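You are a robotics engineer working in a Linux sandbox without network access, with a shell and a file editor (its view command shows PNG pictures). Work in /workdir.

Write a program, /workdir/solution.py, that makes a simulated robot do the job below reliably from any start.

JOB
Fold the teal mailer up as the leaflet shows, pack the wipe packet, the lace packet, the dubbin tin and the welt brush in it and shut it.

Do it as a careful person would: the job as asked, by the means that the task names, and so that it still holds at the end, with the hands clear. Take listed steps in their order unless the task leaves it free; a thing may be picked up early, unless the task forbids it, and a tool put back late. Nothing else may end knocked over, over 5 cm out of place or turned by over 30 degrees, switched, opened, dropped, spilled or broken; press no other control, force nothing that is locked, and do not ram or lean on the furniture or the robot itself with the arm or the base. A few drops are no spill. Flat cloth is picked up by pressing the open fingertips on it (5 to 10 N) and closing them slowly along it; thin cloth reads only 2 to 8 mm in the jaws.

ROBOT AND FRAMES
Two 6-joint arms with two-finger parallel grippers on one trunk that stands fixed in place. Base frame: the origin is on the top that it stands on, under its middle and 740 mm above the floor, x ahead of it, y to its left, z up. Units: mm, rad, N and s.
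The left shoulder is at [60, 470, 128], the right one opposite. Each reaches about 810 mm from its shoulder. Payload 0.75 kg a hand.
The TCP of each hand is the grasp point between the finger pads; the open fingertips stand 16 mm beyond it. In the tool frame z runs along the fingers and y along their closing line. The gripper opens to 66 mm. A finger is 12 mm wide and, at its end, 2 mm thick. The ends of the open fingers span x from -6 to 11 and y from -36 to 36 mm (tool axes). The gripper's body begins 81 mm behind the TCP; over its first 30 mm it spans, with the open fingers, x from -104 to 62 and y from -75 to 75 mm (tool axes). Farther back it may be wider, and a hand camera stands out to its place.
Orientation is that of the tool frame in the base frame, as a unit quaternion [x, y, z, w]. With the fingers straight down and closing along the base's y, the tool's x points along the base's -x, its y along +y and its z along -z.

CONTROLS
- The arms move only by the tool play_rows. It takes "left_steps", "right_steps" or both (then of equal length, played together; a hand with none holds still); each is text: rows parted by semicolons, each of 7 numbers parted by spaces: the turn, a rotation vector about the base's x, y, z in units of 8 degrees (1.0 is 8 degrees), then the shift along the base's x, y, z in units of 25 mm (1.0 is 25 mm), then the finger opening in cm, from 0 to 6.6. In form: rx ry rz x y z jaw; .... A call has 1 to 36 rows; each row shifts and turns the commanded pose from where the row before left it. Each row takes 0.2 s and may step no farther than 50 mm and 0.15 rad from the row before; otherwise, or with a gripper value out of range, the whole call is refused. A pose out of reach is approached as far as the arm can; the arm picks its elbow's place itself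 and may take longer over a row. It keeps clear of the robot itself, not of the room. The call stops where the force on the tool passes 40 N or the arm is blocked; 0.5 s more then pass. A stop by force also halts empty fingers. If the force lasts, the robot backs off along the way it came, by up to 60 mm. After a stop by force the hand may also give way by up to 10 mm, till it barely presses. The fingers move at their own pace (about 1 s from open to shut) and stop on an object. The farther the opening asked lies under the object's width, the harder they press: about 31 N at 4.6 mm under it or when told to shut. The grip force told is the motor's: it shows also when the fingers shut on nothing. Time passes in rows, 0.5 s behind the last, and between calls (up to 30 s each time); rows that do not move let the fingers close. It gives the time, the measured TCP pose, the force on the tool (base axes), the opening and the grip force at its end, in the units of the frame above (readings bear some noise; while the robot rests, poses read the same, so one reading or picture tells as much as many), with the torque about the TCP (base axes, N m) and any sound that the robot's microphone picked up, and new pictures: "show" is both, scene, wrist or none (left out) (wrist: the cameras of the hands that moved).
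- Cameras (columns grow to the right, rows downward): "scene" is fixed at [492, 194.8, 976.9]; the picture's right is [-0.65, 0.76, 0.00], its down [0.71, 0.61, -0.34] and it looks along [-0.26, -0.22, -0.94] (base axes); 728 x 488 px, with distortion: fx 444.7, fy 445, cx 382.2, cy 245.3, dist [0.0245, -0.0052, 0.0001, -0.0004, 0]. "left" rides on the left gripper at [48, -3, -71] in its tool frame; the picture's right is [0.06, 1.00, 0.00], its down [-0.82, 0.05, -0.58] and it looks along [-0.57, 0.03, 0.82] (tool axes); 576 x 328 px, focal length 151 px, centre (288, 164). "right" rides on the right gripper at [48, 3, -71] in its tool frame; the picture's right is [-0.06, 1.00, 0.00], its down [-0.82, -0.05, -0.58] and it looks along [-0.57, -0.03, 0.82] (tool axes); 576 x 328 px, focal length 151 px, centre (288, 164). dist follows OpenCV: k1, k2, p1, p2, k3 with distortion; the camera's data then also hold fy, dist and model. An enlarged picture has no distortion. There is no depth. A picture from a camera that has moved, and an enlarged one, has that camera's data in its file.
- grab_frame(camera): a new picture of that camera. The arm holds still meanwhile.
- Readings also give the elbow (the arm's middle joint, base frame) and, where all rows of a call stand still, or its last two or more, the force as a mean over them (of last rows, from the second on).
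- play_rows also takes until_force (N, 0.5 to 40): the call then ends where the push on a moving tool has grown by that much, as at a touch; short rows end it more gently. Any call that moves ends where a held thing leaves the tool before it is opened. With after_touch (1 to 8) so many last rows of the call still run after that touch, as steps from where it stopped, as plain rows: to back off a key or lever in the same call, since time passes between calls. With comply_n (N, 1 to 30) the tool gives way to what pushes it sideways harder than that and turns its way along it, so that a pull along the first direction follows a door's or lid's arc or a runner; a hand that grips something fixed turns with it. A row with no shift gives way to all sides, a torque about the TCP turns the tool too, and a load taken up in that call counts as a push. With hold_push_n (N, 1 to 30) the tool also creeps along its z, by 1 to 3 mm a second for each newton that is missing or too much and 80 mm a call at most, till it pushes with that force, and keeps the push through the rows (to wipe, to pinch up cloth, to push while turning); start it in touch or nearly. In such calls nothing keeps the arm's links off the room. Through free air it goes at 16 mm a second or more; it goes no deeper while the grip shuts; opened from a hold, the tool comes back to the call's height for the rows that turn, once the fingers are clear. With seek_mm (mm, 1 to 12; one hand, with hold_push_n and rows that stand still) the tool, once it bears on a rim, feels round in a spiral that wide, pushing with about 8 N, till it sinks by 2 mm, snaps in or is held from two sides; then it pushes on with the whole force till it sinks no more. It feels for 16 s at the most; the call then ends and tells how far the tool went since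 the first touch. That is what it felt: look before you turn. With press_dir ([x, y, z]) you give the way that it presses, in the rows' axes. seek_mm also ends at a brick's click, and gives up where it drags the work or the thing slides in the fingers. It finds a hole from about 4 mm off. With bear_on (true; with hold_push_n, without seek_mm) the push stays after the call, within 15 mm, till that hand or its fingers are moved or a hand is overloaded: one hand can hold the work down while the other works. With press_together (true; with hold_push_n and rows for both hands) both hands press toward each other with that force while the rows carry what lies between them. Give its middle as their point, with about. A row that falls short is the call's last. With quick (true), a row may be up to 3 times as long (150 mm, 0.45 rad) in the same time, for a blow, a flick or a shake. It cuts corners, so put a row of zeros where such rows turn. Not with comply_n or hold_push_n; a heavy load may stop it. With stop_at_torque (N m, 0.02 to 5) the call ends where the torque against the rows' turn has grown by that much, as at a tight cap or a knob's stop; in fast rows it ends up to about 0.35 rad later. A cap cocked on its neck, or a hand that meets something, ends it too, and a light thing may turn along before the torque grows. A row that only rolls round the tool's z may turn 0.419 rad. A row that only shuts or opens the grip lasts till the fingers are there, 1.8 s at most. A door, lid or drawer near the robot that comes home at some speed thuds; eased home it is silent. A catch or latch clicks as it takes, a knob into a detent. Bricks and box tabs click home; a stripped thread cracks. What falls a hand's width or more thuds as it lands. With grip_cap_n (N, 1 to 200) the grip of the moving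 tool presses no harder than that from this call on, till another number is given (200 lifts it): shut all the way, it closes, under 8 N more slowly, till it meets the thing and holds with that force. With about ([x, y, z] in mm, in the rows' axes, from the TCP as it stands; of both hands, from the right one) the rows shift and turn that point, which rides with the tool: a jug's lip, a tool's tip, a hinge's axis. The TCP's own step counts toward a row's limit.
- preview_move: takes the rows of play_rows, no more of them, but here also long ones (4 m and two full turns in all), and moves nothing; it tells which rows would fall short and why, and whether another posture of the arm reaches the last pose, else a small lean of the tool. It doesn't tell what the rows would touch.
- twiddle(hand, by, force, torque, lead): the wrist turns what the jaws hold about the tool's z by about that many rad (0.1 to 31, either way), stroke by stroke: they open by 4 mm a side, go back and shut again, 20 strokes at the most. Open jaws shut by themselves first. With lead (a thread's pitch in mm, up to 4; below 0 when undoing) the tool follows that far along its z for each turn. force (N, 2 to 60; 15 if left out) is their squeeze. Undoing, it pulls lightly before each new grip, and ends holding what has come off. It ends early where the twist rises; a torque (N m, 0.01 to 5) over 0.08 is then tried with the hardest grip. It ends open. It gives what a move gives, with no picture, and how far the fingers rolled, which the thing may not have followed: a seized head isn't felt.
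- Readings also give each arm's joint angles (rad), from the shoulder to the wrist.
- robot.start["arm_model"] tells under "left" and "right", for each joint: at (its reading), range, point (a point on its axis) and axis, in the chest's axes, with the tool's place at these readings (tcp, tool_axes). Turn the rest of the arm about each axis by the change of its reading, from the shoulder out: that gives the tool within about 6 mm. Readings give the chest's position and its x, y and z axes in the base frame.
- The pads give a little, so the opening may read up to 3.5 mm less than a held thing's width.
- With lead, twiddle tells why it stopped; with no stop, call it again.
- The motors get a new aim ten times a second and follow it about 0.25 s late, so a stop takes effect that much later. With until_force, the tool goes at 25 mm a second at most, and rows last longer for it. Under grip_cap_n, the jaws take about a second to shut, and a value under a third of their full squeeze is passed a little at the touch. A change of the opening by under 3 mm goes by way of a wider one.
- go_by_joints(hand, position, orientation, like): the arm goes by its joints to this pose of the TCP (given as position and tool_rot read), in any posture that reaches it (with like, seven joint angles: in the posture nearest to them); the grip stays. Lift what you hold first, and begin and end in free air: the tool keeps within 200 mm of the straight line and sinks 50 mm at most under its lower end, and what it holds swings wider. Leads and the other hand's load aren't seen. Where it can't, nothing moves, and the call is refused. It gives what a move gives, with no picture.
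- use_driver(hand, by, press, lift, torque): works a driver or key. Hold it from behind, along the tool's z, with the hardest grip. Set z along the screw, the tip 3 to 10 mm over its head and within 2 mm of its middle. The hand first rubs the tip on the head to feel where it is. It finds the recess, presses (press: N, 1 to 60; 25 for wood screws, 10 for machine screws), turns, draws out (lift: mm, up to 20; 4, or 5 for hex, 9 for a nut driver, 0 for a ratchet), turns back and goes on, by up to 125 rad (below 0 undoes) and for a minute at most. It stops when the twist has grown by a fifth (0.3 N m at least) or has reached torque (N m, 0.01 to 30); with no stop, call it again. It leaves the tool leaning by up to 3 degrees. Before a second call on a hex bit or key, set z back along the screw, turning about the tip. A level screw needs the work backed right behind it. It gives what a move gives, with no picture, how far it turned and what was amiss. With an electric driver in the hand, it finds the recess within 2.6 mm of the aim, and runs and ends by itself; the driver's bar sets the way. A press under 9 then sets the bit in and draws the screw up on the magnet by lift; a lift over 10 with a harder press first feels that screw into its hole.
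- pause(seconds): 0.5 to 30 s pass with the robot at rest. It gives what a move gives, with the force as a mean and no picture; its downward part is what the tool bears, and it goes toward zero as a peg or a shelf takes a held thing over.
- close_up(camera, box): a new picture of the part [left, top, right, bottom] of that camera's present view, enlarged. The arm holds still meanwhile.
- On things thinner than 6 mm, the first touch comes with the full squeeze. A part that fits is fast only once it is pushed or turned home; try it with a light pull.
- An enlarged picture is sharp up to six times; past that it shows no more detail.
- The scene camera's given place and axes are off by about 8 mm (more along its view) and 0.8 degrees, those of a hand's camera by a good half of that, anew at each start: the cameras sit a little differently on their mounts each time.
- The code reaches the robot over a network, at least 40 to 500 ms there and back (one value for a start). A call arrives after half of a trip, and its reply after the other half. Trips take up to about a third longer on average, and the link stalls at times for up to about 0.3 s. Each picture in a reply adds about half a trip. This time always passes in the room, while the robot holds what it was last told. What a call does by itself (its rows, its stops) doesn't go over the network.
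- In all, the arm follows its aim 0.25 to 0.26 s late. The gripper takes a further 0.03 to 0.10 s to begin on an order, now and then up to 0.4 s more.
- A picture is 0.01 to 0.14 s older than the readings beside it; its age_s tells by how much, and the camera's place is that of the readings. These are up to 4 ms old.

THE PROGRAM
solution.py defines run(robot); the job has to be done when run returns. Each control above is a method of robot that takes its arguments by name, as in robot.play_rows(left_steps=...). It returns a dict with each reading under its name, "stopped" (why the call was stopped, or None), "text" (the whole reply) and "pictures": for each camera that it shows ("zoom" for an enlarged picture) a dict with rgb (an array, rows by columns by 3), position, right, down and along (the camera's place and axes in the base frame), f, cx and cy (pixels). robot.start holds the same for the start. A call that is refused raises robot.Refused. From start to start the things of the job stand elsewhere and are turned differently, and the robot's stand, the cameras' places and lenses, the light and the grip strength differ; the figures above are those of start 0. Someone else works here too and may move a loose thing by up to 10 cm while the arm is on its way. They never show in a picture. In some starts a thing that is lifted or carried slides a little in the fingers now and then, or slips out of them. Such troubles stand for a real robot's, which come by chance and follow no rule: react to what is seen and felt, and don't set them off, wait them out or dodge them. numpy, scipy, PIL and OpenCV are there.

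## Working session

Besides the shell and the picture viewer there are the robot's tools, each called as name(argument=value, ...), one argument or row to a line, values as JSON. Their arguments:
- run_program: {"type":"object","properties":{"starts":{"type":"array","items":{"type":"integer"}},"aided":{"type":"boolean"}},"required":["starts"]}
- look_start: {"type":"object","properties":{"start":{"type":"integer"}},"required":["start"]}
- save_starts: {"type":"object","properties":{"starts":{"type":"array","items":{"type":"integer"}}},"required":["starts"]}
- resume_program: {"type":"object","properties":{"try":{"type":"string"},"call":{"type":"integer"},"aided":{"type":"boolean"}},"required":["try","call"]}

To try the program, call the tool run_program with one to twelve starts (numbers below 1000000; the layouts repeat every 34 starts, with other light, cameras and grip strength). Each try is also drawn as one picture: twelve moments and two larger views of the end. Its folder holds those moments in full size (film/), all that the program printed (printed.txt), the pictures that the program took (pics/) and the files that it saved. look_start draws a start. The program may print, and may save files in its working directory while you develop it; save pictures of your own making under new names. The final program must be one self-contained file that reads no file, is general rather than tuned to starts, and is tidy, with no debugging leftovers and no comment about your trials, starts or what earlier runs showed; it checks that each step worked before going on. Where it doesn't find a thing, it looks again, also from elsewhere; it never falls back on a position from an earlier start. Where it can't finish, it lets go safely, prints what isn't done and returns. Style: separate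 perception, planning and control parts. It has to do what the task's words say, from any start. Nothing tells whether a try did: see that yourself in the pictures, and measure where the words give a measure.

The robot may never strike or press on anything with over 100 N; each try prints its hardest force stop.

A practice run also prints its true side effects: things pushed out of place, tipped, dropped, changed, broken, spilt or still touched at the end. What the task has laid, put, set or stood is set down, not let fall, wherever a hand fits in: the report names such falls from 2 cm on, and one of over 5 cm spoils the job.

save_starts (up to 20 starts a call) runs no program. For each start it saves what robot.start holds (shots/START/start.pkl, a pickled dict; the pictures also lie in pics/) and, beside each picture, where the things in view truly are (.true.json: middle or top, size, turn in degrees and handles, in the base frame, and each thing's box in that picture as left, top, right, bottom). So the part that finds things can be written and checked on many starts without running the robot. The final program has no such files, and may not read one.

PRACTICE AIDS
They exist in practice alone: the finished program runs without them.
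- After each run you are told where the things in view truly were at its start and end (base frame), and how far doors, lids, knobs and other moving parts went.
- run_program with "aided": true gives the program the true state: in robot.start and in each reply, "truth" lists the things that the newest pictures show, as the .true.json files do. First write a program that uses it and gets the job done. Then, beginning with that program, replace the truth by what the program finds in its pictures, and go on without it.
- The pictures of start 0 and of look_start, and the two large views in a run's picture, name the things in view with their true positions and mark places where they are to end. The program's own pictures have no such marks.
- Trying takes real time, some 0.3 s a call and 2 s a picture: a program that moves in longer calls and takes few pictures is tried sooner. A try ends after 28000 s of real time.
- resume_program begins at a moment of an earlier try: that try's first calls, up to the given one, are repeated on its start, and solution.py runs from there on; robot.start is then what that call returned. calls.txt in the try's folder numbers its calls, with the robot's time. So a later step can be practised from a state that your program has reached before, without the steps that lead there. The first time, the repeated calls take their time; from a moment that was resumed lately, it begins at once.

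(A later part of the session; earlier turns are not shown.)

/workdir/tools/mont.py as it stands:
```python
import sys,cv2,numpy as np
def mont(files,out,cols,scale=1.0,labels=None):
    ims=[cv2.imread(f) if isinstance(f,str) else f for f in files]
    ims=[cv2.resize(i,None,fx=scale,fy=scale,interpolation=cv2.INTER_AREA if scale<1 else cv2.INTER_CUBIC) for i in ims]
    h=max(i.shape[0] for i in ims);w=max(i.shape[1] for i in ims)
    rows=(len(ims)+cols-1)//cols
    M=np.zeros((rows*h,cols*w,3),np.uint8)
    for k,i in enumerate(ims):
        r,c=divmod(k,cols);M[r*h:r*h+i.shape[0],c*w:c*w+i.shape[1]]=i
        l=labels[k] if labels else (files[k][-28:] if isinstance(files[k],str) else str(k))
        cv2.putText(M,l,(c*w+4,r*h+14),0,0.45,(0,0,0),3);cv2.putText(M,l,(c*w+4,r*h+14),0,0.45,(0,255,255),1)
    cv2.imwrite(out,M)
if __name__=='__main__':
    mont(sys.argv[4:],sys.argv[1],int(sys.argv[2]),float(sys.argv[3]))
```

View /workdir/view/m.png

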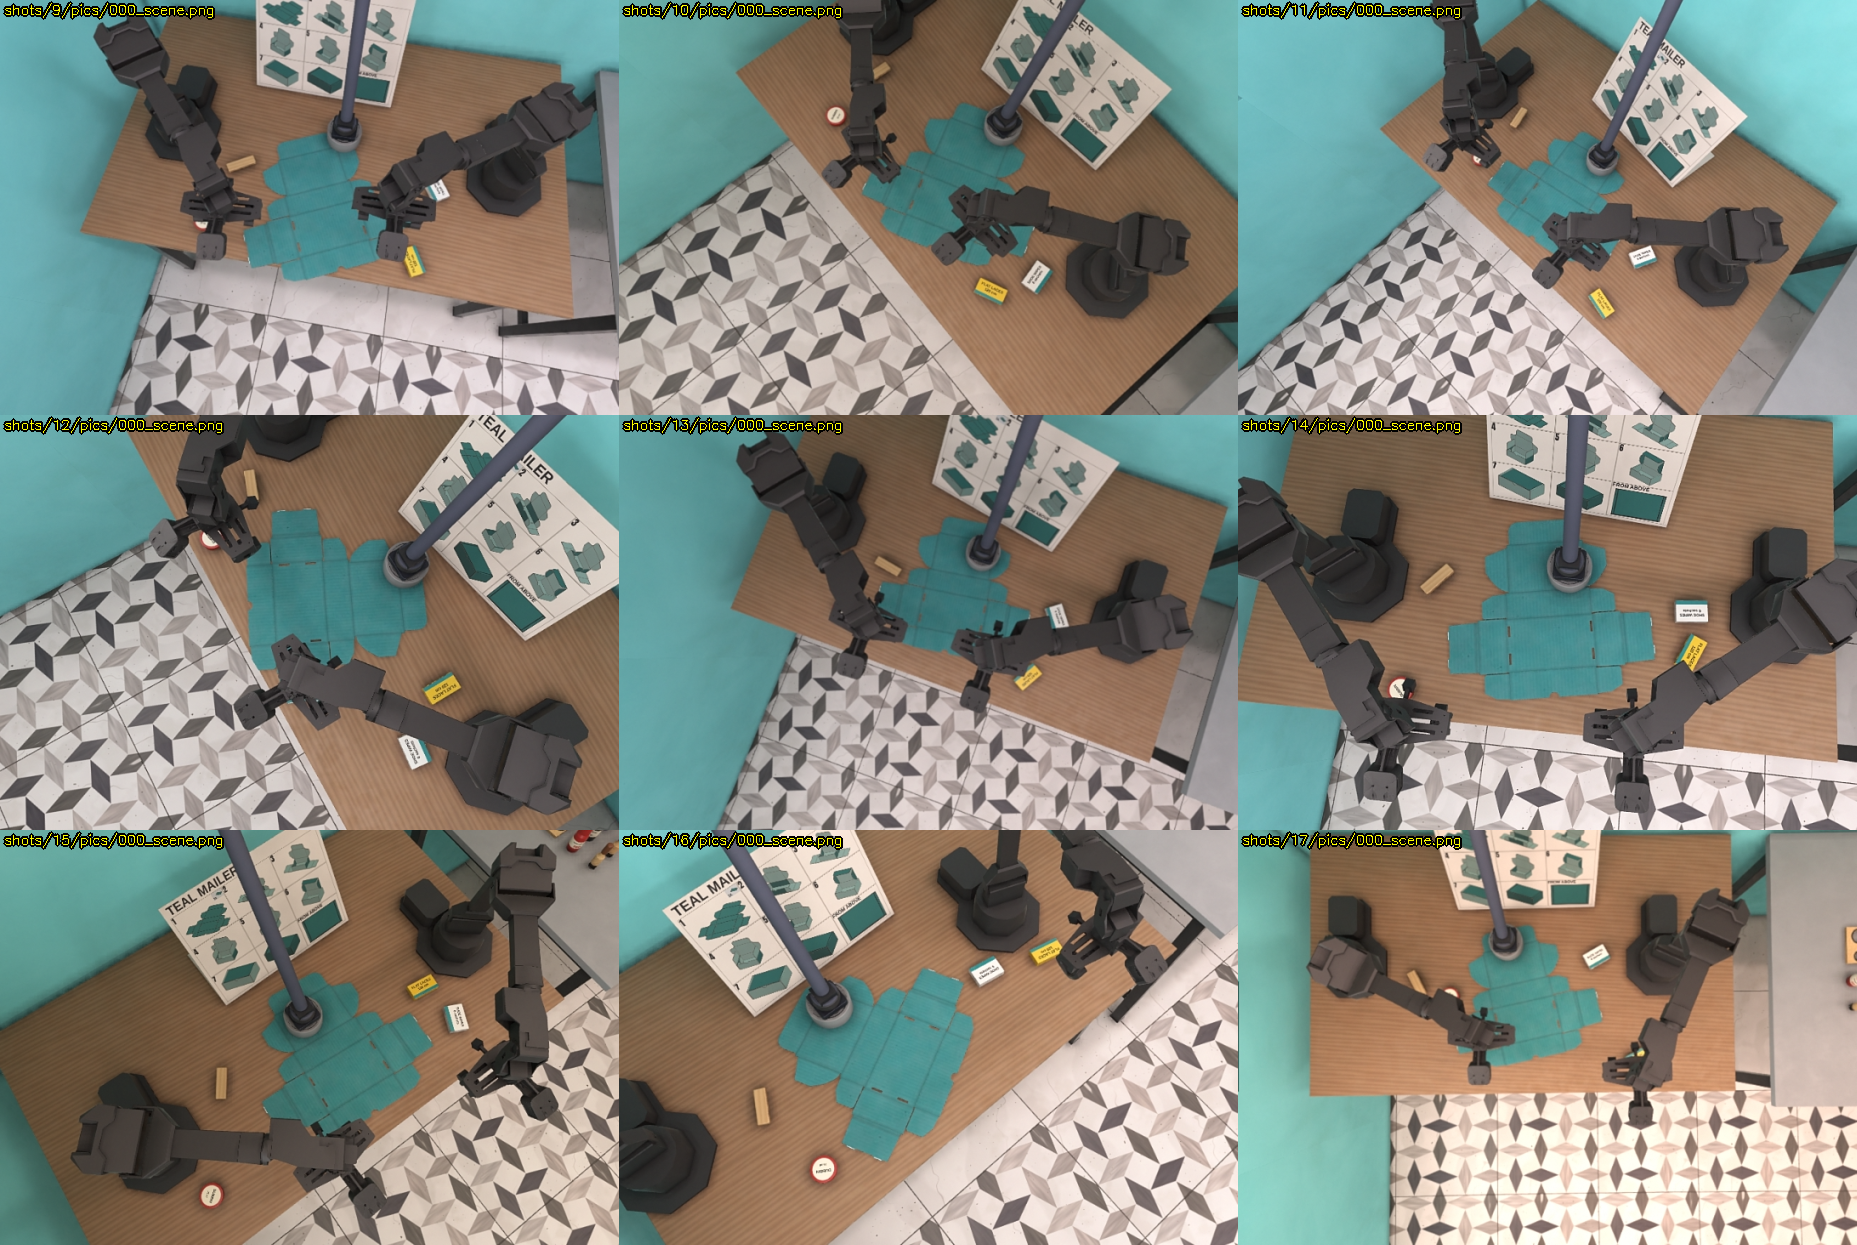

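View /workdir/view/m2.png

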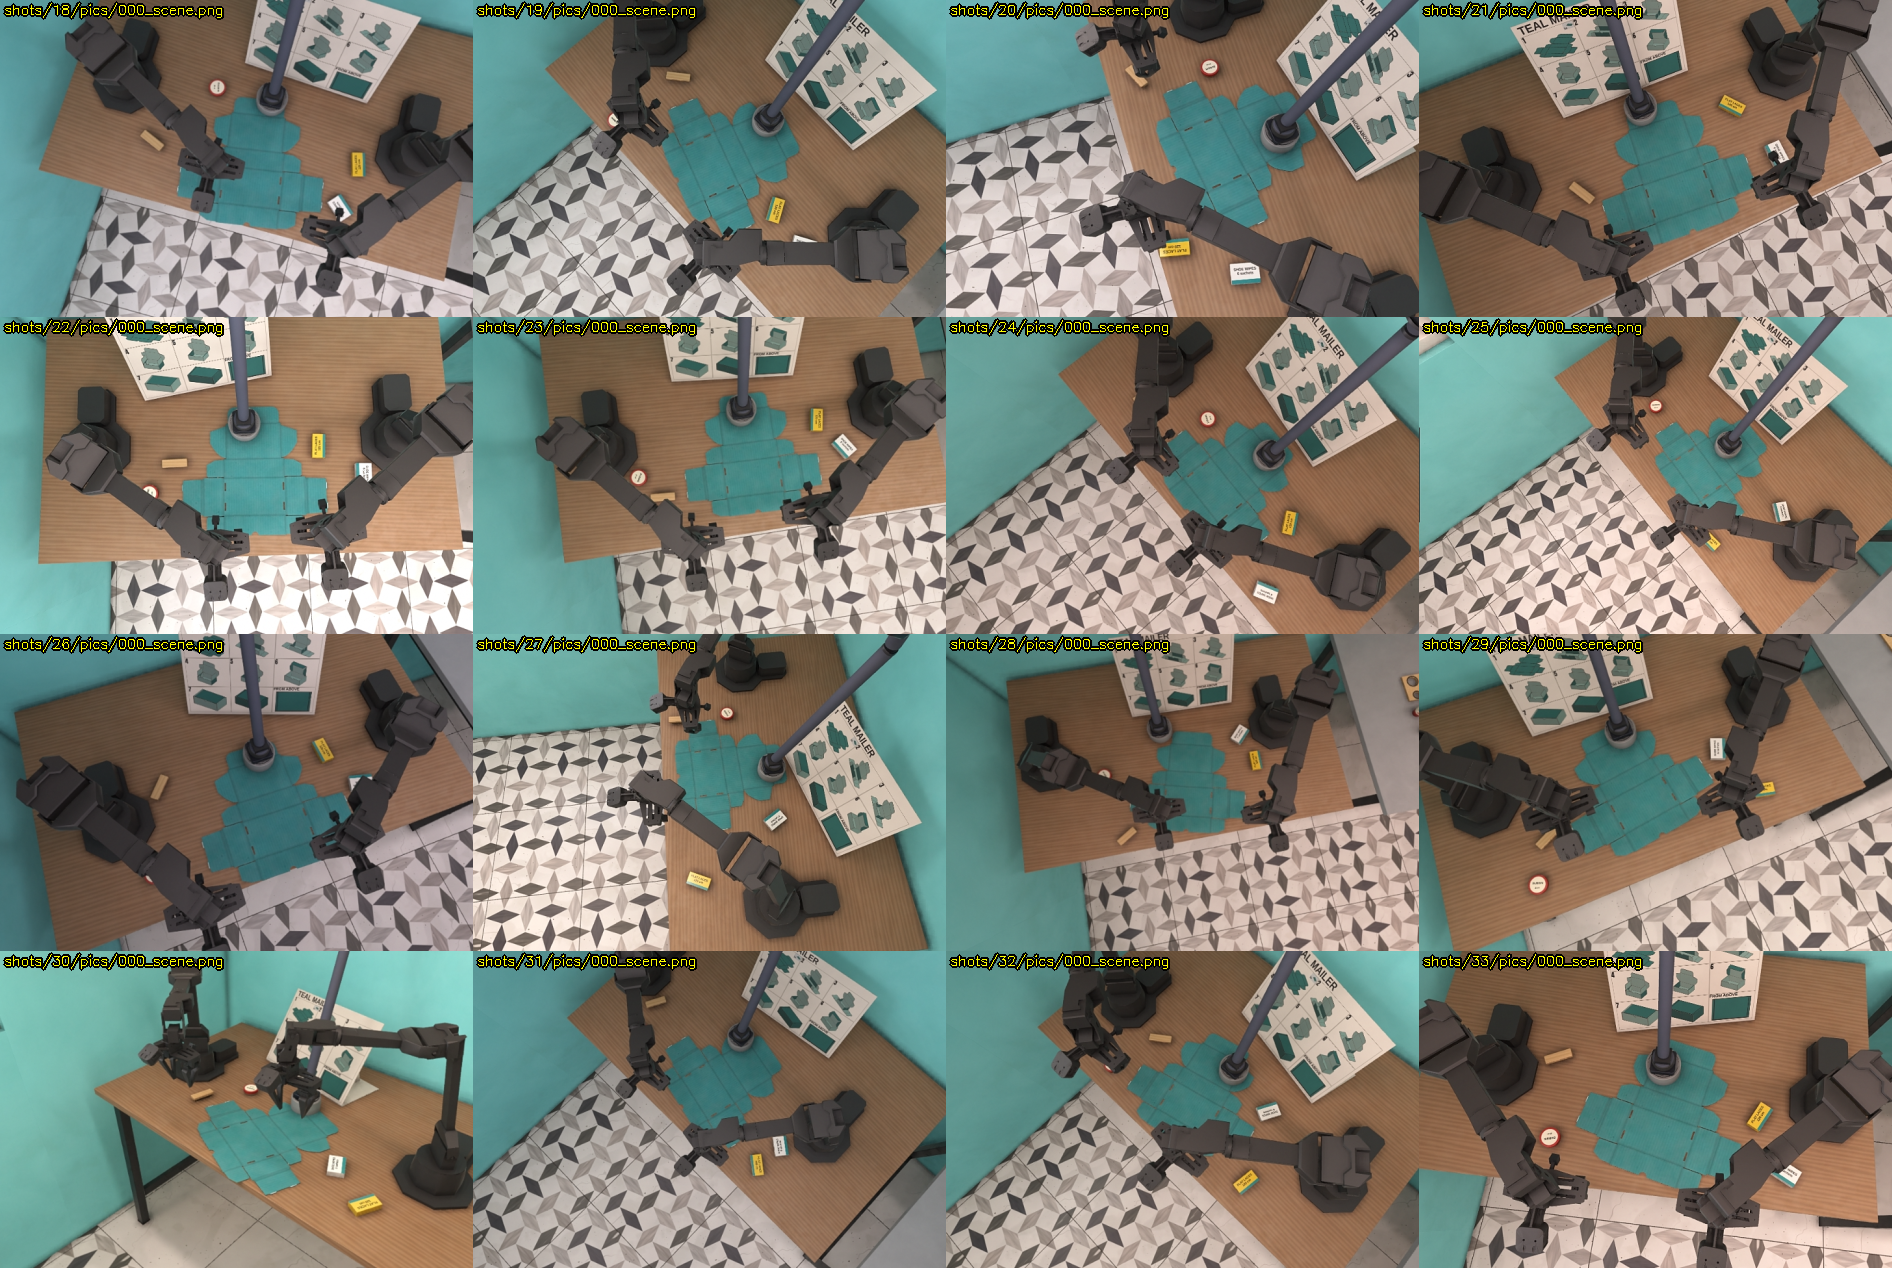

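```bash
cd /workdir; cat > solution.py <<'E'
import numpy as np, cv2
def run(robot):
    for i,b in enumerate([[200,0,430,155],[205,20,320,97],[300,10,415,87],[210,75,325,152],[320,60,435,137],[265,135,475,345]]):
        r=robot.close_up(camera="scene",box=b)
        print(r['text'][:600]); print({k:(v.shape if k=='rgb' else v) for k,v in r['pictures']['zoom'].items()})
    r=robot.play_rows(left_steps="0 0 0 0 1.5 0.5 6.6;"*6,right_steps="0 0 0 0 -1.5 0.5 6.6;"*6,show="both")
    print(r['text']); print(r.keys())
    r=robot.close_up(camera="scene",box=[240,135,490,345])
    print(robot.preview_move(left_steps="0 0 0 0 -1.5 -0.5 6.6;"*20))
    print([a for a in dir(robot)])
E
```

```text
(no output)
```

run_program(
  starts=[1],
  aided=true,
)

```text
start 1: the program ran to its end; ended at 6 s after 9 calls; force stops 0; side effects: none; picture: runs/003_start1/film.png
truly, at the start (base frame, mm): teal mailer middle [239.0, -37.0, 2.0], turned 81.0 degrees; wipe packet middle [6.0, 264.0, 9.0], turned -32.0 degrees; teal mailer inside top [235.0, -36.0, 3.0], turned 81.0 degrees; lace packet middle [312.0, 249.0, 9.0], turned 15.0 degrees; dubbin tin middle [249.0, -357.0, 9.0], turned -163.0 degrees; welt brush middle [26.0, -283.0, 10.0], turned 63.0 degrees; teal mailer right front ear middle [345.0, 70.0, 2.0], turned to -0.0 degrees (shut 90.0, open 0.0); teal mailer right outer wall middle [259.0, 91.0, 2.0], turned to -0.0 degrees (shut 90.0, open 0.0); teal mailer front wall middle [327.0, -50.0, 2.0], turned to 0.0 degrees (shut 90.0, open 0.0); teal mailer right wall top middle [264.0, 124.0, 2.0], turned to 0.0 degrees (shut 90.0, open 0.0); teal mailer right inner wall middle [269.0, 157.0, 2.0], turned to 0.0 degrees (shut 90.0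, open 0.0); teal mailer right back ear middle [170.0, 97.0, 2.0], turned to 0.0 degrees (shut 90.0, open 0.0); teal mailer back wall middle [150.0, -23.0, 2.0], turned to -0.0 degrees (shut 90.0, open 0.0); teal mailer left front ear middle [307.0, -170.0, 2.0], turned to -0.0 degrees (shut 90.0, open 0.0); teal mailer left wall top middle [214.0, -197.0, 2.0], turned to 0.0 degrees (shut 90.0, open 0.0); teal mailer left outer wall middle [219.0, -164.0, 2.0], turned to -0.0 degrees (shut 90.0, open 0.0)
truly, at the end (base frame, mm): teal mailer middle [239.0, -37.0, 2.0], turned 81.0 degrees; wipe packet middle [6.0, 264.0, 9.0], turned -32.0 degrees; teal mailer inside top [235.0, -36.0, 3.0], turned 81.0 degrees; lace packet middle [312.0, 249.0, 9.0], turned 15.0 degrees; dubbin tin middle [249.0, -357.0, 9.0], turned -163.0 degrees; welt brush middle [26.0, -283.0, 10.0], turned 63.0 degrees; teal mailer right inner wall middle [269.0, 157.0, 2.0], turned to 0.0 degrees (shut 90.0, open 0.0); teal mailer right wall top middle [264.0, 124.0, 2.0], turned to 0.0 degrees (shut 90.0, open 0.0); teal mailer right front ear middle [345.0, 70.0, 2.0], turned to -0.0 degrees (shut 90.0, open 0.0); teal mailer right outer wall middle [259.0, 91.0, 2.0], turned to -0.0 degrees (shut 90.0, open 0.0); teal mailer right back ear middle [170.0, 97.0, 2.0], turned to 0.0 degrees (shut 90.0, open 0.0); teal mailer left inner wall middle [209.0, -230.0, 2.0], turned to 0.0 degrees (shut 90.0, open 0.0); teal mailer front wall middle [327.0, -50.0, 2.0], turned to 0.0 degrees (shut 90.0, open 0.0); teal mailer right lid wing middle [79.0, 99.0, 2.0], turned to 0.0 degrees (shut 90.0, open 0.0); teal mailer left wall top middle [214.0, -197.0, 2.0], turned to 0.0 degrees (shut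 90.0, open 0.0); teal mailer left front ear middle [307.0, -170.0, 2.0], turned to -0.0 degrees (shut 90.0, open 0.0)
truly, parts that move: teal mailer right front ear turns from 90 (shut) to 0 (open) degrees: -0 at the start, -0 to -0 on the way, -0 at the end; teal mailer right outer wall turns from 90 (shut) to 0 (open) degrees: -0 at the start, -0 to -0 on the way, -0 at the end; teal mailer front wall turns from 90 (shut) to 0 (open) degrees: 0 at the start, 0 to 0 on the way, 0 at the end; teal mailer right wall top turns from 90 (shut) to 0 (open) degrees: 0 at the start, 0 to 0 on the way, 0 at the end; teal mailer right inner wall turns from 90 (shut) to 0 (open) degrees: 0 at the start, 0 to 0 on the way, 0 at the end; teal mailer right back ear turns from 90 (shut) to 0 (open) degrees: 0 at the start, 0 to 0 on the way, 0 at the end; teal mailer back wall turns from 90 (shut) to 0 (open) degrees: -0 at the start, -0 to -0 on the way, -0 at the end; teal mailer left front ear turns from 90 (shut) to 0 (open) degrees: -0 at the start, -0 to -0 on the way, -0 at the end
nner wall', 'centre': [269.0, 157.0, 2.0], 'handles': [[272.0, 179.0, 2.0]], 'moves': 'turns', 'axis': [0.99, -0.15, 0.0], 'pivot': [264.0, 128.0, 2.0], 'now': 0.0, 'shut_open': [90.0, 0.0]}, {'name': 'teal mailer right wall top', 'centre': [264.0, 124.0, 2.0], 'moves': 'turns', 'axis': [0.99, -0.15, 0.0], 'pivot': [263.0, 121.0, 2.0], 'now': 0.0, 'shut_open': [90.0, 0.0]}, {'name': 'teal mailer right front ear', 'centre': [345.0, 70.0, 2.0], 'handles': [[344.0, 91.0, 2.0]], 'moves': 'turns', 'axis': [0.99, -0.15, 0.0], 'pivot': [343.0, 43.0, 2.0], 'now': -0.0, 'shut_open': [90.0, 0.0]}, {'name': 'teal mailer right outer wall', 'centre': [259.0, 91.0, 2.0], 'moves': 'turns', 'axis': [0.99, -0.15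, 0.0], 'pivot': [254.0, 61.0, 2.0], 'now': -0.0, 'shut_open': [90.0, 0.0]}, {'name': 'teal mailer right back ear', 'centre': [170.0, 97.0, 2.0], 'handles': [[177.0, 117.0, 2.0]], 'moves': 'turns', 'axis': [0.99, -0.15, 0.0], 'pivot': [164.0, 71.0, 2.0], 'now': 0.0, 'shut_open': [90.0, 0.0]}, {'name': 'teal mailer left inner wall', 'centre': [209.0, -230.0, 2.0], 'handles': [[205.0, -252.0, 2.0]], 'moves': 'turns', 'axis': [-0.99, 0.15, 0.0], 'pivot': [213.0, -201.0, 2.0], 'now': 0.0, 'shut_open': [90.0, 0.0]}, {'name': 'teal mailer front wall', 'centre': [327.0, -50.0, 2.0], 'moves': 'turns', 'axis': [-0.15, -0.99, 0.0], 'pivot': [297.0, -46.0, 2.0], 'now': 0.0, 'shut_open': [90.0, 0.0]}, {'name': 'teal mailer right lid wing', 'centre': [79.0, 99.0, 2.0], 'handles': [[71.0, 122.0, 2.0]], 'moves': 'turns', 'axis': [0.99, -0.15, 0.0], 'pivot': [79.0, 76.0, 2.0], 'now': 0.0, 'shut_open': [90.0, 0.0]}, {'name': 'teal mailer left wall top', 'centre': [214.0, -197.0, 2.0], 'moves': 'turns', 'axis': [-0.99, 0.15, 0.0], 'pivot': [214.0, -194.0, 2.0], 'now': 0.0, 'shut_open': [90.0, 0.0]}, {'name': 'teal mailer left front ear', 'centre': [307.0, -170.0, 2.0], 'handles': [[300.0, -190.0, 2.0]], 'moves': 'turns', 'axis': [-0.99, 0.15, 0.0], 'pivot': [313.0, -144.0, 2.0], 'now': -0.0, 'shut_open': [90.0, 0.0]}], 'pictures': {}}
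['Refused', '__class__', '__delattr__', '__dict__', '__dir__', '__doc__', '__eq__', '__firstlineno__', '__format__', '__ge__', '__getattr__', '__getattribute__', '__getstate__', '__gt__', '__hash__', '__init__', '__init_subclass__', '__le__', '__lt__', '__module__', '__ne__', '__new__', '__reduce__', '__reduce_ex__', '__repr__', '__setattr__', '__sizeof__', '__static_attributes__', '__str__', '__subclasshook__', '__weakref__', '_answer', '_n', 'start']
```

```bash
cd /workdir; ls runs/003_start1 runs/003_start1/*/; cat runs/003_start1/calls.txt; head -c 5000 runs/003_start1/printed.txt; python3 tools/mont.py view/m.png 2 1 runs/003_start1/pics/00[2-5]*.png
```

```text
runs/003_start1:
calls.txt
film
film.png
pics
printed.txt
solution.py

runs/003_start1/film/:
00_0s.png
01_0s.png
02_0s.png
03_5s.png
04_5s.png
05_5s.png
06_5s.png
07_5s.png
08_5s.png
09_6s.png
10_6s.png
11_6s.png

runs/003_start1/pics/:
000_left.json
000_left.png
000_right.json
000_right.png
000_scene.json
000_scene.png
001_zoom.json
001_zoom.png
002_zoom.json
002_zoom.png
003_zoom.json
003_zoom.png
004_zoom.json
004_zoom.png
005_zoom.json
005_zoom.png
006_zoom.json
006_zoom.png
007_left.json
007_left.png
007_right.json
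007_right.png
007_scene.json
007_scene.png
008_zoom.json
008_zoom.png
1 0.2 s close_up
2 0.6 s close_up
3 1.0 s close_up
4 1.7 s close_up
5 2.1 s close_up
6 2.5 s close_up
7 4.5 s play_rows
8 5.2 s close_up
9 5.6 s preview_move
3.15 times; it has an f, cx and cy of its own
{'position': array([ 562.7,  -43.4, 1391.2]), 'right': array([0.1253, 0.9921, 0.    ]), 'down': array([ 0.9548, -0.1205, -0.2717]), 'along': array([-0.2696,  0.034 , -0.9624]), 'f': 2101.2, 'cx': 574.6, 'cy': 768.3, 'age_s': 0.098, 'rgb': (485, 728, 3)}
6.33 times; it has an f, cx and cy of its own
{'position': array([ 562.7,  -43.4, 1391.2]), 'right': array([0.1253, 0.9921, 0.    ]), 'down': array([ 0.9548, -0.1205, -0.2717]), 'along': array([-0.2696,  0.034 , -0.9624]), 'f': 4227.5, 'cx': 1118.7, 'cy': 1420.1, 'age_s': 0.096, 'rgb': (485, 728, 3)}
6.34 times; it has an f, cx and cy of its own
{'position': array([ 562.7,  -43.4, 1391.2]), 'right': array([0.1253, 0.9921, 0.    ]), 'down': array([ 0.9548, -0.1205, -0.2717]), 'along': array([-0.2696,  0.034 , -0.9624]), 'f': 4236.7, 'cx': 520.0, 'cy': 1486.5, 'age_s': 0.1, 'rgb': (485, 728, 3)}
6.31 times; it has an f, cx and cy of its own
{'position': array([ 562.7,  -43.4, 1391.2]), 'right': array([0.1253, 0.9921, 0.    ]), 'down': array([ 0.9548, -0.1205, -0.2717]), 'along': array([-0.2696,  0.034 , -0.9624]), 'f': 4218.3, 'cx': 1086.4, 'cy': 1072.5, 'age_s': 0.101, 'rgb': (485, 728, 3)}
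6.33 times; it has an f, cx and cy of its own
{'position': array([ 562.7,  -43.4, 1391.2]), 'right': array([0.1253, 0.9921, 0.    ]), 'down': array([ 0.9548, -0.1205, -0.2717]), 'along': array([-0.2696,  0.034 , -0.9624]), 'f': 4227.5, 'cx': 393.7, 'cy': 1169.6, 'age_s': 0.089, 'rgb': (485, 728, 3)}
2.31 times; it has an f, cx and cy of its own
{'position': array([ 562.7,  -43.4, 1391.2]), 'right': array([0.1253, 0.9921, 0.    ]), 'down': array([ 0.9548, -0.1205, -0.2717]), 'along': array([-0.2696,  0.034 , -0.9624]), 'f': 1546.1, 'cx': 392.0, 'cy': 254.8, 'age_s': 0.1, 'rgb': (485, 728, 3)}
time_s: 4.5
left_position: [355.7, 270.8, 282.9]
left_tool_rot: [0.0, 1.0, 0.003, -0.004]
left_ft_force: [3.5, -2.4, 2.4]
left_torque: [-0.04, -0.16, 0.05]
left_gripper_width: 66.1
left_grasp_force: 0.0
left_joint angles: [0.593, 0.014, 0.0, 1.37, 0.0, 1.768, 0.592]
left_elbow: [111.3, 433.1, 426.6]
right_position: [296.1, -419.5, 371.8]
right_tool_rot: [-0.002, 1.0, -0.001, -0.011]
right_ft_force: [0.1, 0.4, -2.1]
right_torque: [-0.02, -0.06, -0.02]
right_gripper_width: 66.1
right_grasp_force: 0.0
right_joint angles: [0.209, -0.262, 0.0, 1.354, 0.003, 2.073, 0.206]
right_elbow: [37.6, -473.4, 435.8]
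left joints allow a turn about the tool's z of: [3.491, -2.443]
right joints allow a turn about the tool's z of: [2.793, -3.142]
chest position: [0.1, 0.1, 128.1]
chest axes: [[1.0, 0.0, 0.0], [0.0, 1.0, 0.0], [0.0, 0.0, 1.0]]
dict_keys(['stopped', 'text', 'time_s', 'left_position', 'left_tool_rot', 'left_ft_force', 'left_torque', 'left_gripper_width', 'left_grasp_force', 'left_joint angles', 'left_elbow', 'right_position', 'right_tool_rot', 'right_ft_force', 'right_torque', 'right_gripper_width', 'right_grasp_force', 'right_joint angles', 'right_elbow', "left joints allow a turn about the tool's z of", "right joints allow a turn about the tool's z of", 'chest position', 'chest axes', 'truth', 'pictures'])
{'stopped': None, 'text': 'left hand would fall short: row 8, 9, 10, 11, 12, 13, 14, 15, 16, 17, 18, 19, 20 (row 8: the arm is stretched; short by 37.0 mm and 0.0 rad; no clear posture reaches the last pose from here)', 'left hand would fall short': 'row 8, 9, 10, 11, 12, 13, 14, 15, 16, 17, 18, 19, 20 (row 8: the arm is stretched; short by 37.0 mm and 0.0 rad; no clear posture reaches the last pose from here)', 'truth': [{'name': 'teal mailer', 'centre': [239.0, -37.0, 2.0], 'size': [196.0, 118.0, 3.0], 'yaw': 81.0, 'tilt': 0, 'foot_top_z': [0.0, 3.0]}, {'name': 'wipe packet', 'centre': [6.0, 264.0, 9.0], 'size': [70.0, 48.0, 17.0], 'yaw': -32.0, 'tilt': 0, 'foot_top_z': [0.0, 17.0]}, {'name': 'teal mailer inside', 'top': [235.0, -36.0, 3.0], 'size': [152.0, 91.0], 'yaw': 81.0}, {'name': 'lace packet', 'centre': [312.0, 249.0, 9.0], 'size': [75.0, 40.0, 17.0], 'yaw': 15.0, 'tilt': 0, 'foot_top_z': [0.0, 17.0]}, {'name': 'dubbin tin', 'centre': [249.0, -357.0, 9.0], 'size': [55.0, 55.0, 18.0], 'yaw': -163.0, 'tilt': 0, 'foot_top_z': [0.0, 18.0]}, {'name': 'welt brush',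 'centre': [26.0, -283.0, 10.0], 'size': [80.0, 26.0, 20.0], 'yaw': 63.0, 'tilt': 0, 'foot_top_z': [0.0, 20.0]}, {'name': 'teal mailer right inner wall', 'centre': [269.0, 157.0, 2.0], 'handles': [[272.0, 179.0, 2.0]], 'moves': 'turns', 'axis': [0.99, -0.15, 0.0], 'pivot': [264.0, 128.0, 2.0], 'now': 0.0, 'shut_open': [90.0, 0.0]}, {'name': 'teal mailer right wall top', 'centre': [264.0, 124.0, 2.0], 'moves': 'turns', 'axis': [0.99, -0.15, 0.0], 'pivot': [263.0, 121.0, 2.0], 'now': 0.0, 'shut_open': [90.0, 0.0]}, {'name': 'teal mailer right front ear', 'centre': [345.0, 70.0, 2.0], 'handles': [[344.0, 91.0, 2.0]], 'moves': 'turns', 'axis': [0.99, -0.15, 0.0], 'pivot': [343.0, 43.0, 2.0], 'now': -0.0, 'shut_open': [90.0, 0.0]}, {'name': 'teal mailer right outer wall', 'centre': [
```

View /workdir/view/m.png

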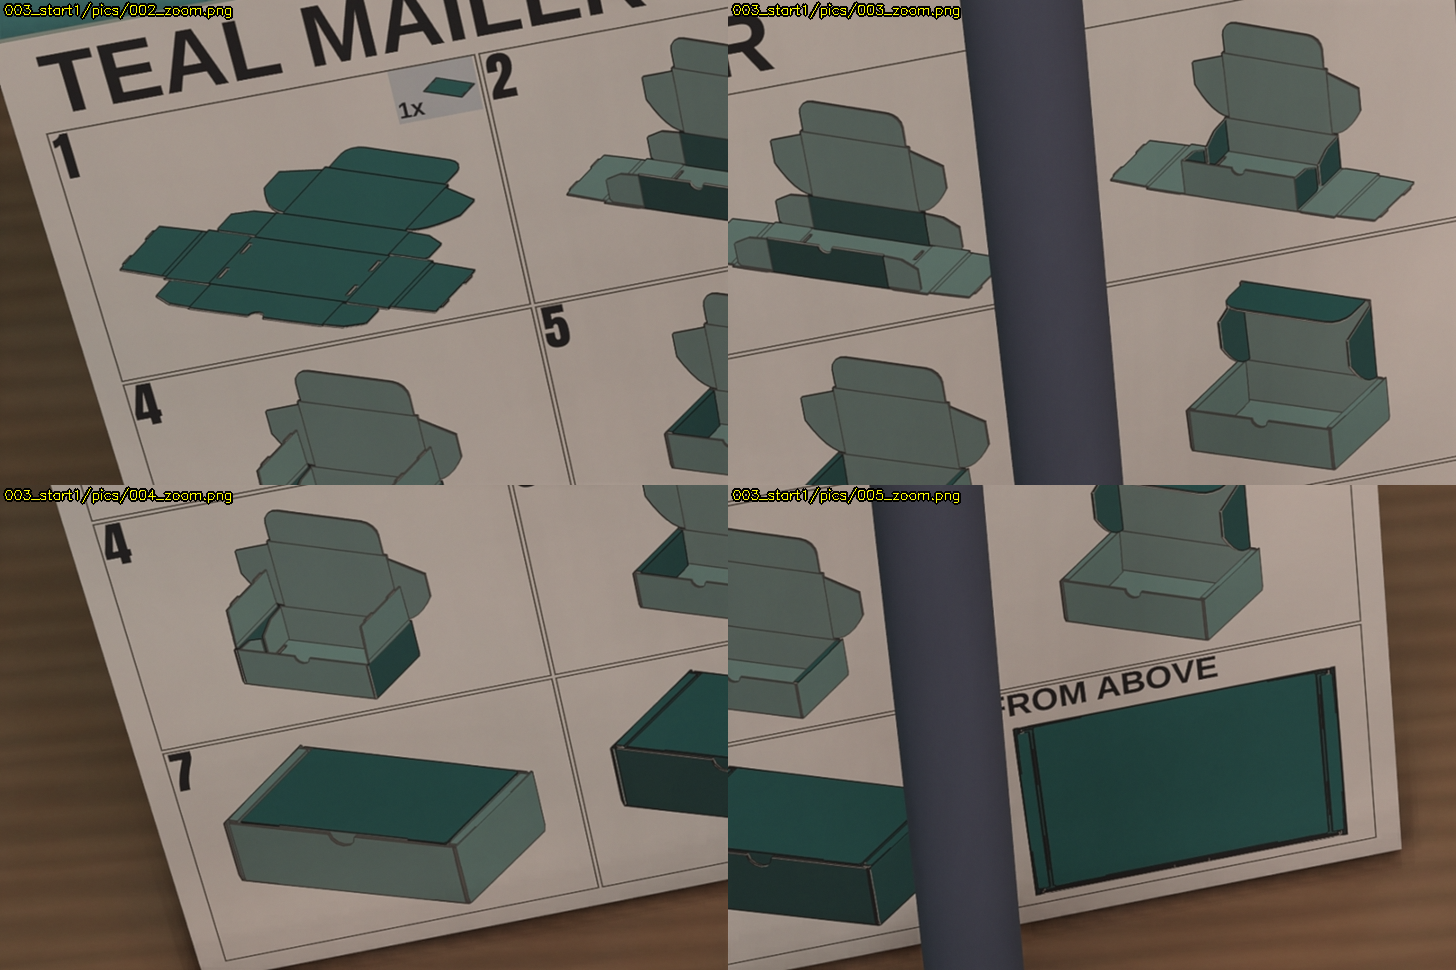

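```bash
cd /workdir; python3 tools/mont.py view/m.png 2 1.25 runs/003_start1/pics/008_zoom.png runs/003_start1/pics/007_scene.png runs/003_start1/pics/007_left.png runs/003_start1/film/05_5s.png; python3 - <<'E'
import json,pickle,numpy as np
acc={}
for s in range(34):
    T={}
    for c in ['scene','left','right']:
        for t in json.load(open(f'shots/{s}/pics/000_{c}.true.json'))['things']: T[t['name']]=t
    m=T['teal mailer'];c=np.array(m['centre']);a=np.radians(m['yaw']-90)
    R=np.array([[np.cos(a),np.sin(a),0],[-np.sin(a),np.cos(a),0],[0,0,1]])
    for n,t in T.items():
        if 'pivot' in t:
            acc.setdefault(n,[]).append(np.r_[R@(t['centre']-c),R@(t['pivot']-c),R@t['axis'],R@(t['handles'][0]-c) if 'handles' in t else [0,0,0],t['shut_open']])
        if 'top' in t: acc.setdefault(n,[]).append(R@(t['top']-c))
np.set_printoptions(precision=1,suppress=True,linewidth=200)
for n,v in sorted(acc.items()): print(f'{n:32s}',len(v),np.mean(v,0))
E
```

```text
teal mailer back wall            11 [-89.7   0.    0.  -58.8   0.1   0.    0.    1.    0.    0.    0.    0.   90.    0. ]
teal mailer front wall           33 [89.2 -0.1  0.  59.  -0.2  0.  -0.  -1.   0.   0.   0.   0.  90.   0. ]
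teal mailer inside               34 [-4.  0.  1.]
teal mailer left back ear        18 [ -88.3 -121.1    0.   -90.4  -95.1    0.    -1.     0.     0.   -84.5 -141.9    0.    90.     0. ]
teal mailer left front ear       31 [  87.9 -121.4    0.    90.1  -95.2    0.    -1.     0.     0.    84.  -142.2    0.    90.     0. ]
teal mailer left inner wall      28 [  -0.3 -196.2    0.    -0.3 -166.1    0.    -1.     0.     0.    -0.5 -218.5    0.    90.     0. ]
teal mailer left lid wing        5 [-177.9 -110.     0.  -175.7  -87.8    0.    -1.    -0.     0.  -190.1 -131.6    0.    90.     0. ]
teal mailer left outer wall      31 [  -0.3 -129.     0.    -0.1  -98.3    0.    -1.     0.     0.     0.     0.     0.    90.     0. ]
teal mailer left wall top        31 [  -0.3 -162.9    0.    -0.3 -159.4    0.    -1.     0.     0.     0.     0.     0.    90.     0. ]
teal mailer lid                  2 [-177.5   -0.7    0.  -120.4   -0.5    0.    -0.     1.     0.     0.     0.     0.    90.     0. ]
teal mailer right back ear       16 [-88.  121.1   0.  -90.2  95.    0.    1.   -0.    0.  -84.2 142.1   0.   90.    0. ]
teal mailer right front ear      33 [ 88.4 121.    0.   90.5  94.7   0.    1.   -0.    0.   84.4 141.8   0.   90.    0. ]
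teal mailer right inner wall     30 [  0.4 196.1   0.    0.3 166.1   0.    1.   -0.    0.    0.4 218.4   0.   90.    0. ]
teal mailer right lid wing       3 [-177.9  110.1    0.  -175.6   87.9    0.     1.    -0.     0.  -190.4  131.9    0.    90.     0. ]
teal mailer right outer wall     32 [  0.1 128.9   0.    0.2  98.2   0.    1.   -0.    0.    0.    0.    0.   90.    0. ]
teal mailer right wall top       30 [  0.4 162.8   0.    0.3 159.2   0.    1.   -0.    0.    0.    0.    0.   90.    0. ]
```

View /workdir/view/m.png

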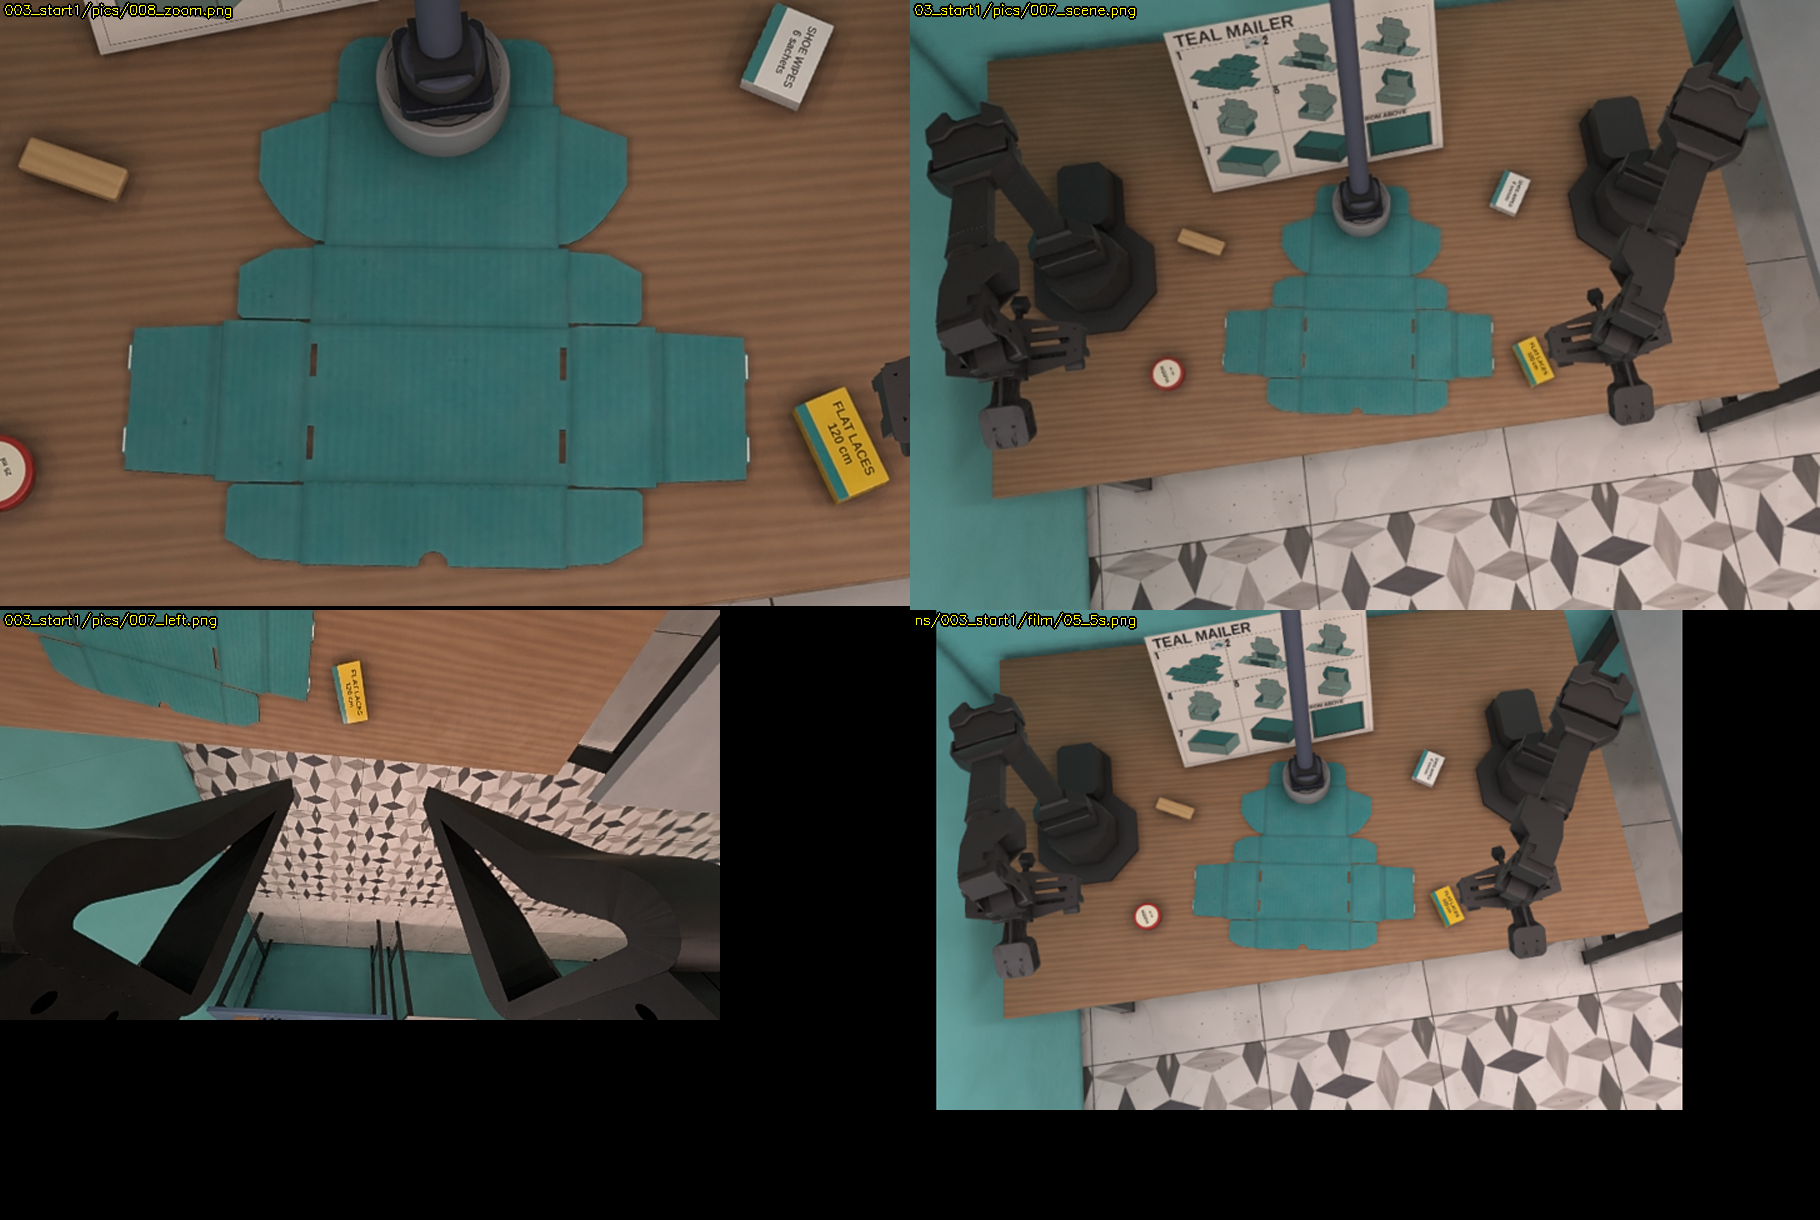

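```bash
cd /workdir
cat > lib0.py <<'E'
import numpy as np, cv2, pickle
from scipy.spatial.transform import Rotation as Rot
np.set_printoptions(precision=1,suppress=True,linewidth=200)
HANDS=('left','right')
def unit(v):
    v=np.asarray(v,float); return v/np.linalg.norm(v)
def frame(z,y):
    z=unit(z); y=np.asarray(y,float); y=unit(y-z*(y@z)); return np.c_[np.cross(y,z),y,z]
class B:
    def __init__(s,robot):
        s.r=robot; s.last=robot.start
        s.cmd={h:s.meas(h) for h in HANDS}
        s.jaw={h:s.last[h+'_gripper_width'] for h in HANDS}
    def meas(s,h):
        return np.array(s.last[h+'_position'],float),Rot.from_quat(s.last[h+'_tool_rot']).as_matrix()
    def go(s,speed=40,rs=0.13,extra=0,**kw):
        tg={h:kw.pop(h) for h in HANDS if h in kw}
        n=1;d={}
        for h,t in tg.items():
            p,R=s.cmd[h]
            tp=p if t[0] is None else np.array(t[0],float); tR=R if t[1] is None else t[1]
            if len(t)>2: s.jaw[h]=t[2]
            d[h]=(tp-p,Rot.from_matrix(tR@R.T).as_rotvec())
            n=max(n,int(np.ceil(max(np.linalg.norm(d[h][0])/speed,np.linalg.norm(d[h][1])/rs))))
            s.cmd[h]=(tp,tR)
        a={}
        for h,(dp,dr) in d.items():
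            j=min(s.jaw[h],66)/10
            row=' '.join('%.4f'%x for x in np.r_[np.degrees(dr)/8/n,dp/25/n,j])
            a[h+'_steps']=';'.join([row]*n+['0 0 0 0 0 0 %.3f'%j]*extra)
        s.last=s.r.play_rows(**a,**kw)
        for h in tg: s.rep(h)
        return s.last
    def rep(s,h):
        p,R=s.meas(h);cp,cR=s.cmd[h]
        print(h,'t',s.last['time_s'],'p',p,'err',p-cp,'rerr',np.degrees(Rot.from_matrix(R@cR.T).as_rotvec()),'F',s.last[h+'_ft_force'],'w',s.last[h+'_gripper_width'],s.last['stopped'] or '')
E
cat > build.py <<'E'
import sys
open('solution.py','w').write('\n'.join(open(f).read() for f in sys.argv[1:]))
E
cat > e.py <<'E'
def run(robot):
    b=B(robot)
    b.rep('left');b.rep('right')
    D=frame([0,0,-1],[0,1,0])
    b.go(left=([250,250,200],D),right=([250,-250,200],D))
    for i in range(3): b.go(left=(None,None),right=(None,None))
    b.go(left=([250,250,100],D));b.go(left=([250,250,105],D));b.go(left=([250,250,110],D));b.go(left=([255,250,110],D));b.go(left=([260,250,110],D));b.go(left=([260,255,110],D));b.go(left=([260,260,110],D))
    # look at the mast's foot from the side
    R=frame([-0.2,-1,-1.3],[1,0,0])
    b.go(left=([150,200,120],frame([0,0,-1],[1,0,0])))
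    b.go(left=([60,150,50],R),show='both')
    print(b.last['text'])
    robot.close_up(camera='left',box=[192,20,384,130])
    b.go(right=([300,-200,150],D),show='wrist')
    robot.close_up(camera='scene',box=[360,200,540,320])
E
python3 build.py lib0.py e.py
```

```text
(no output)
```

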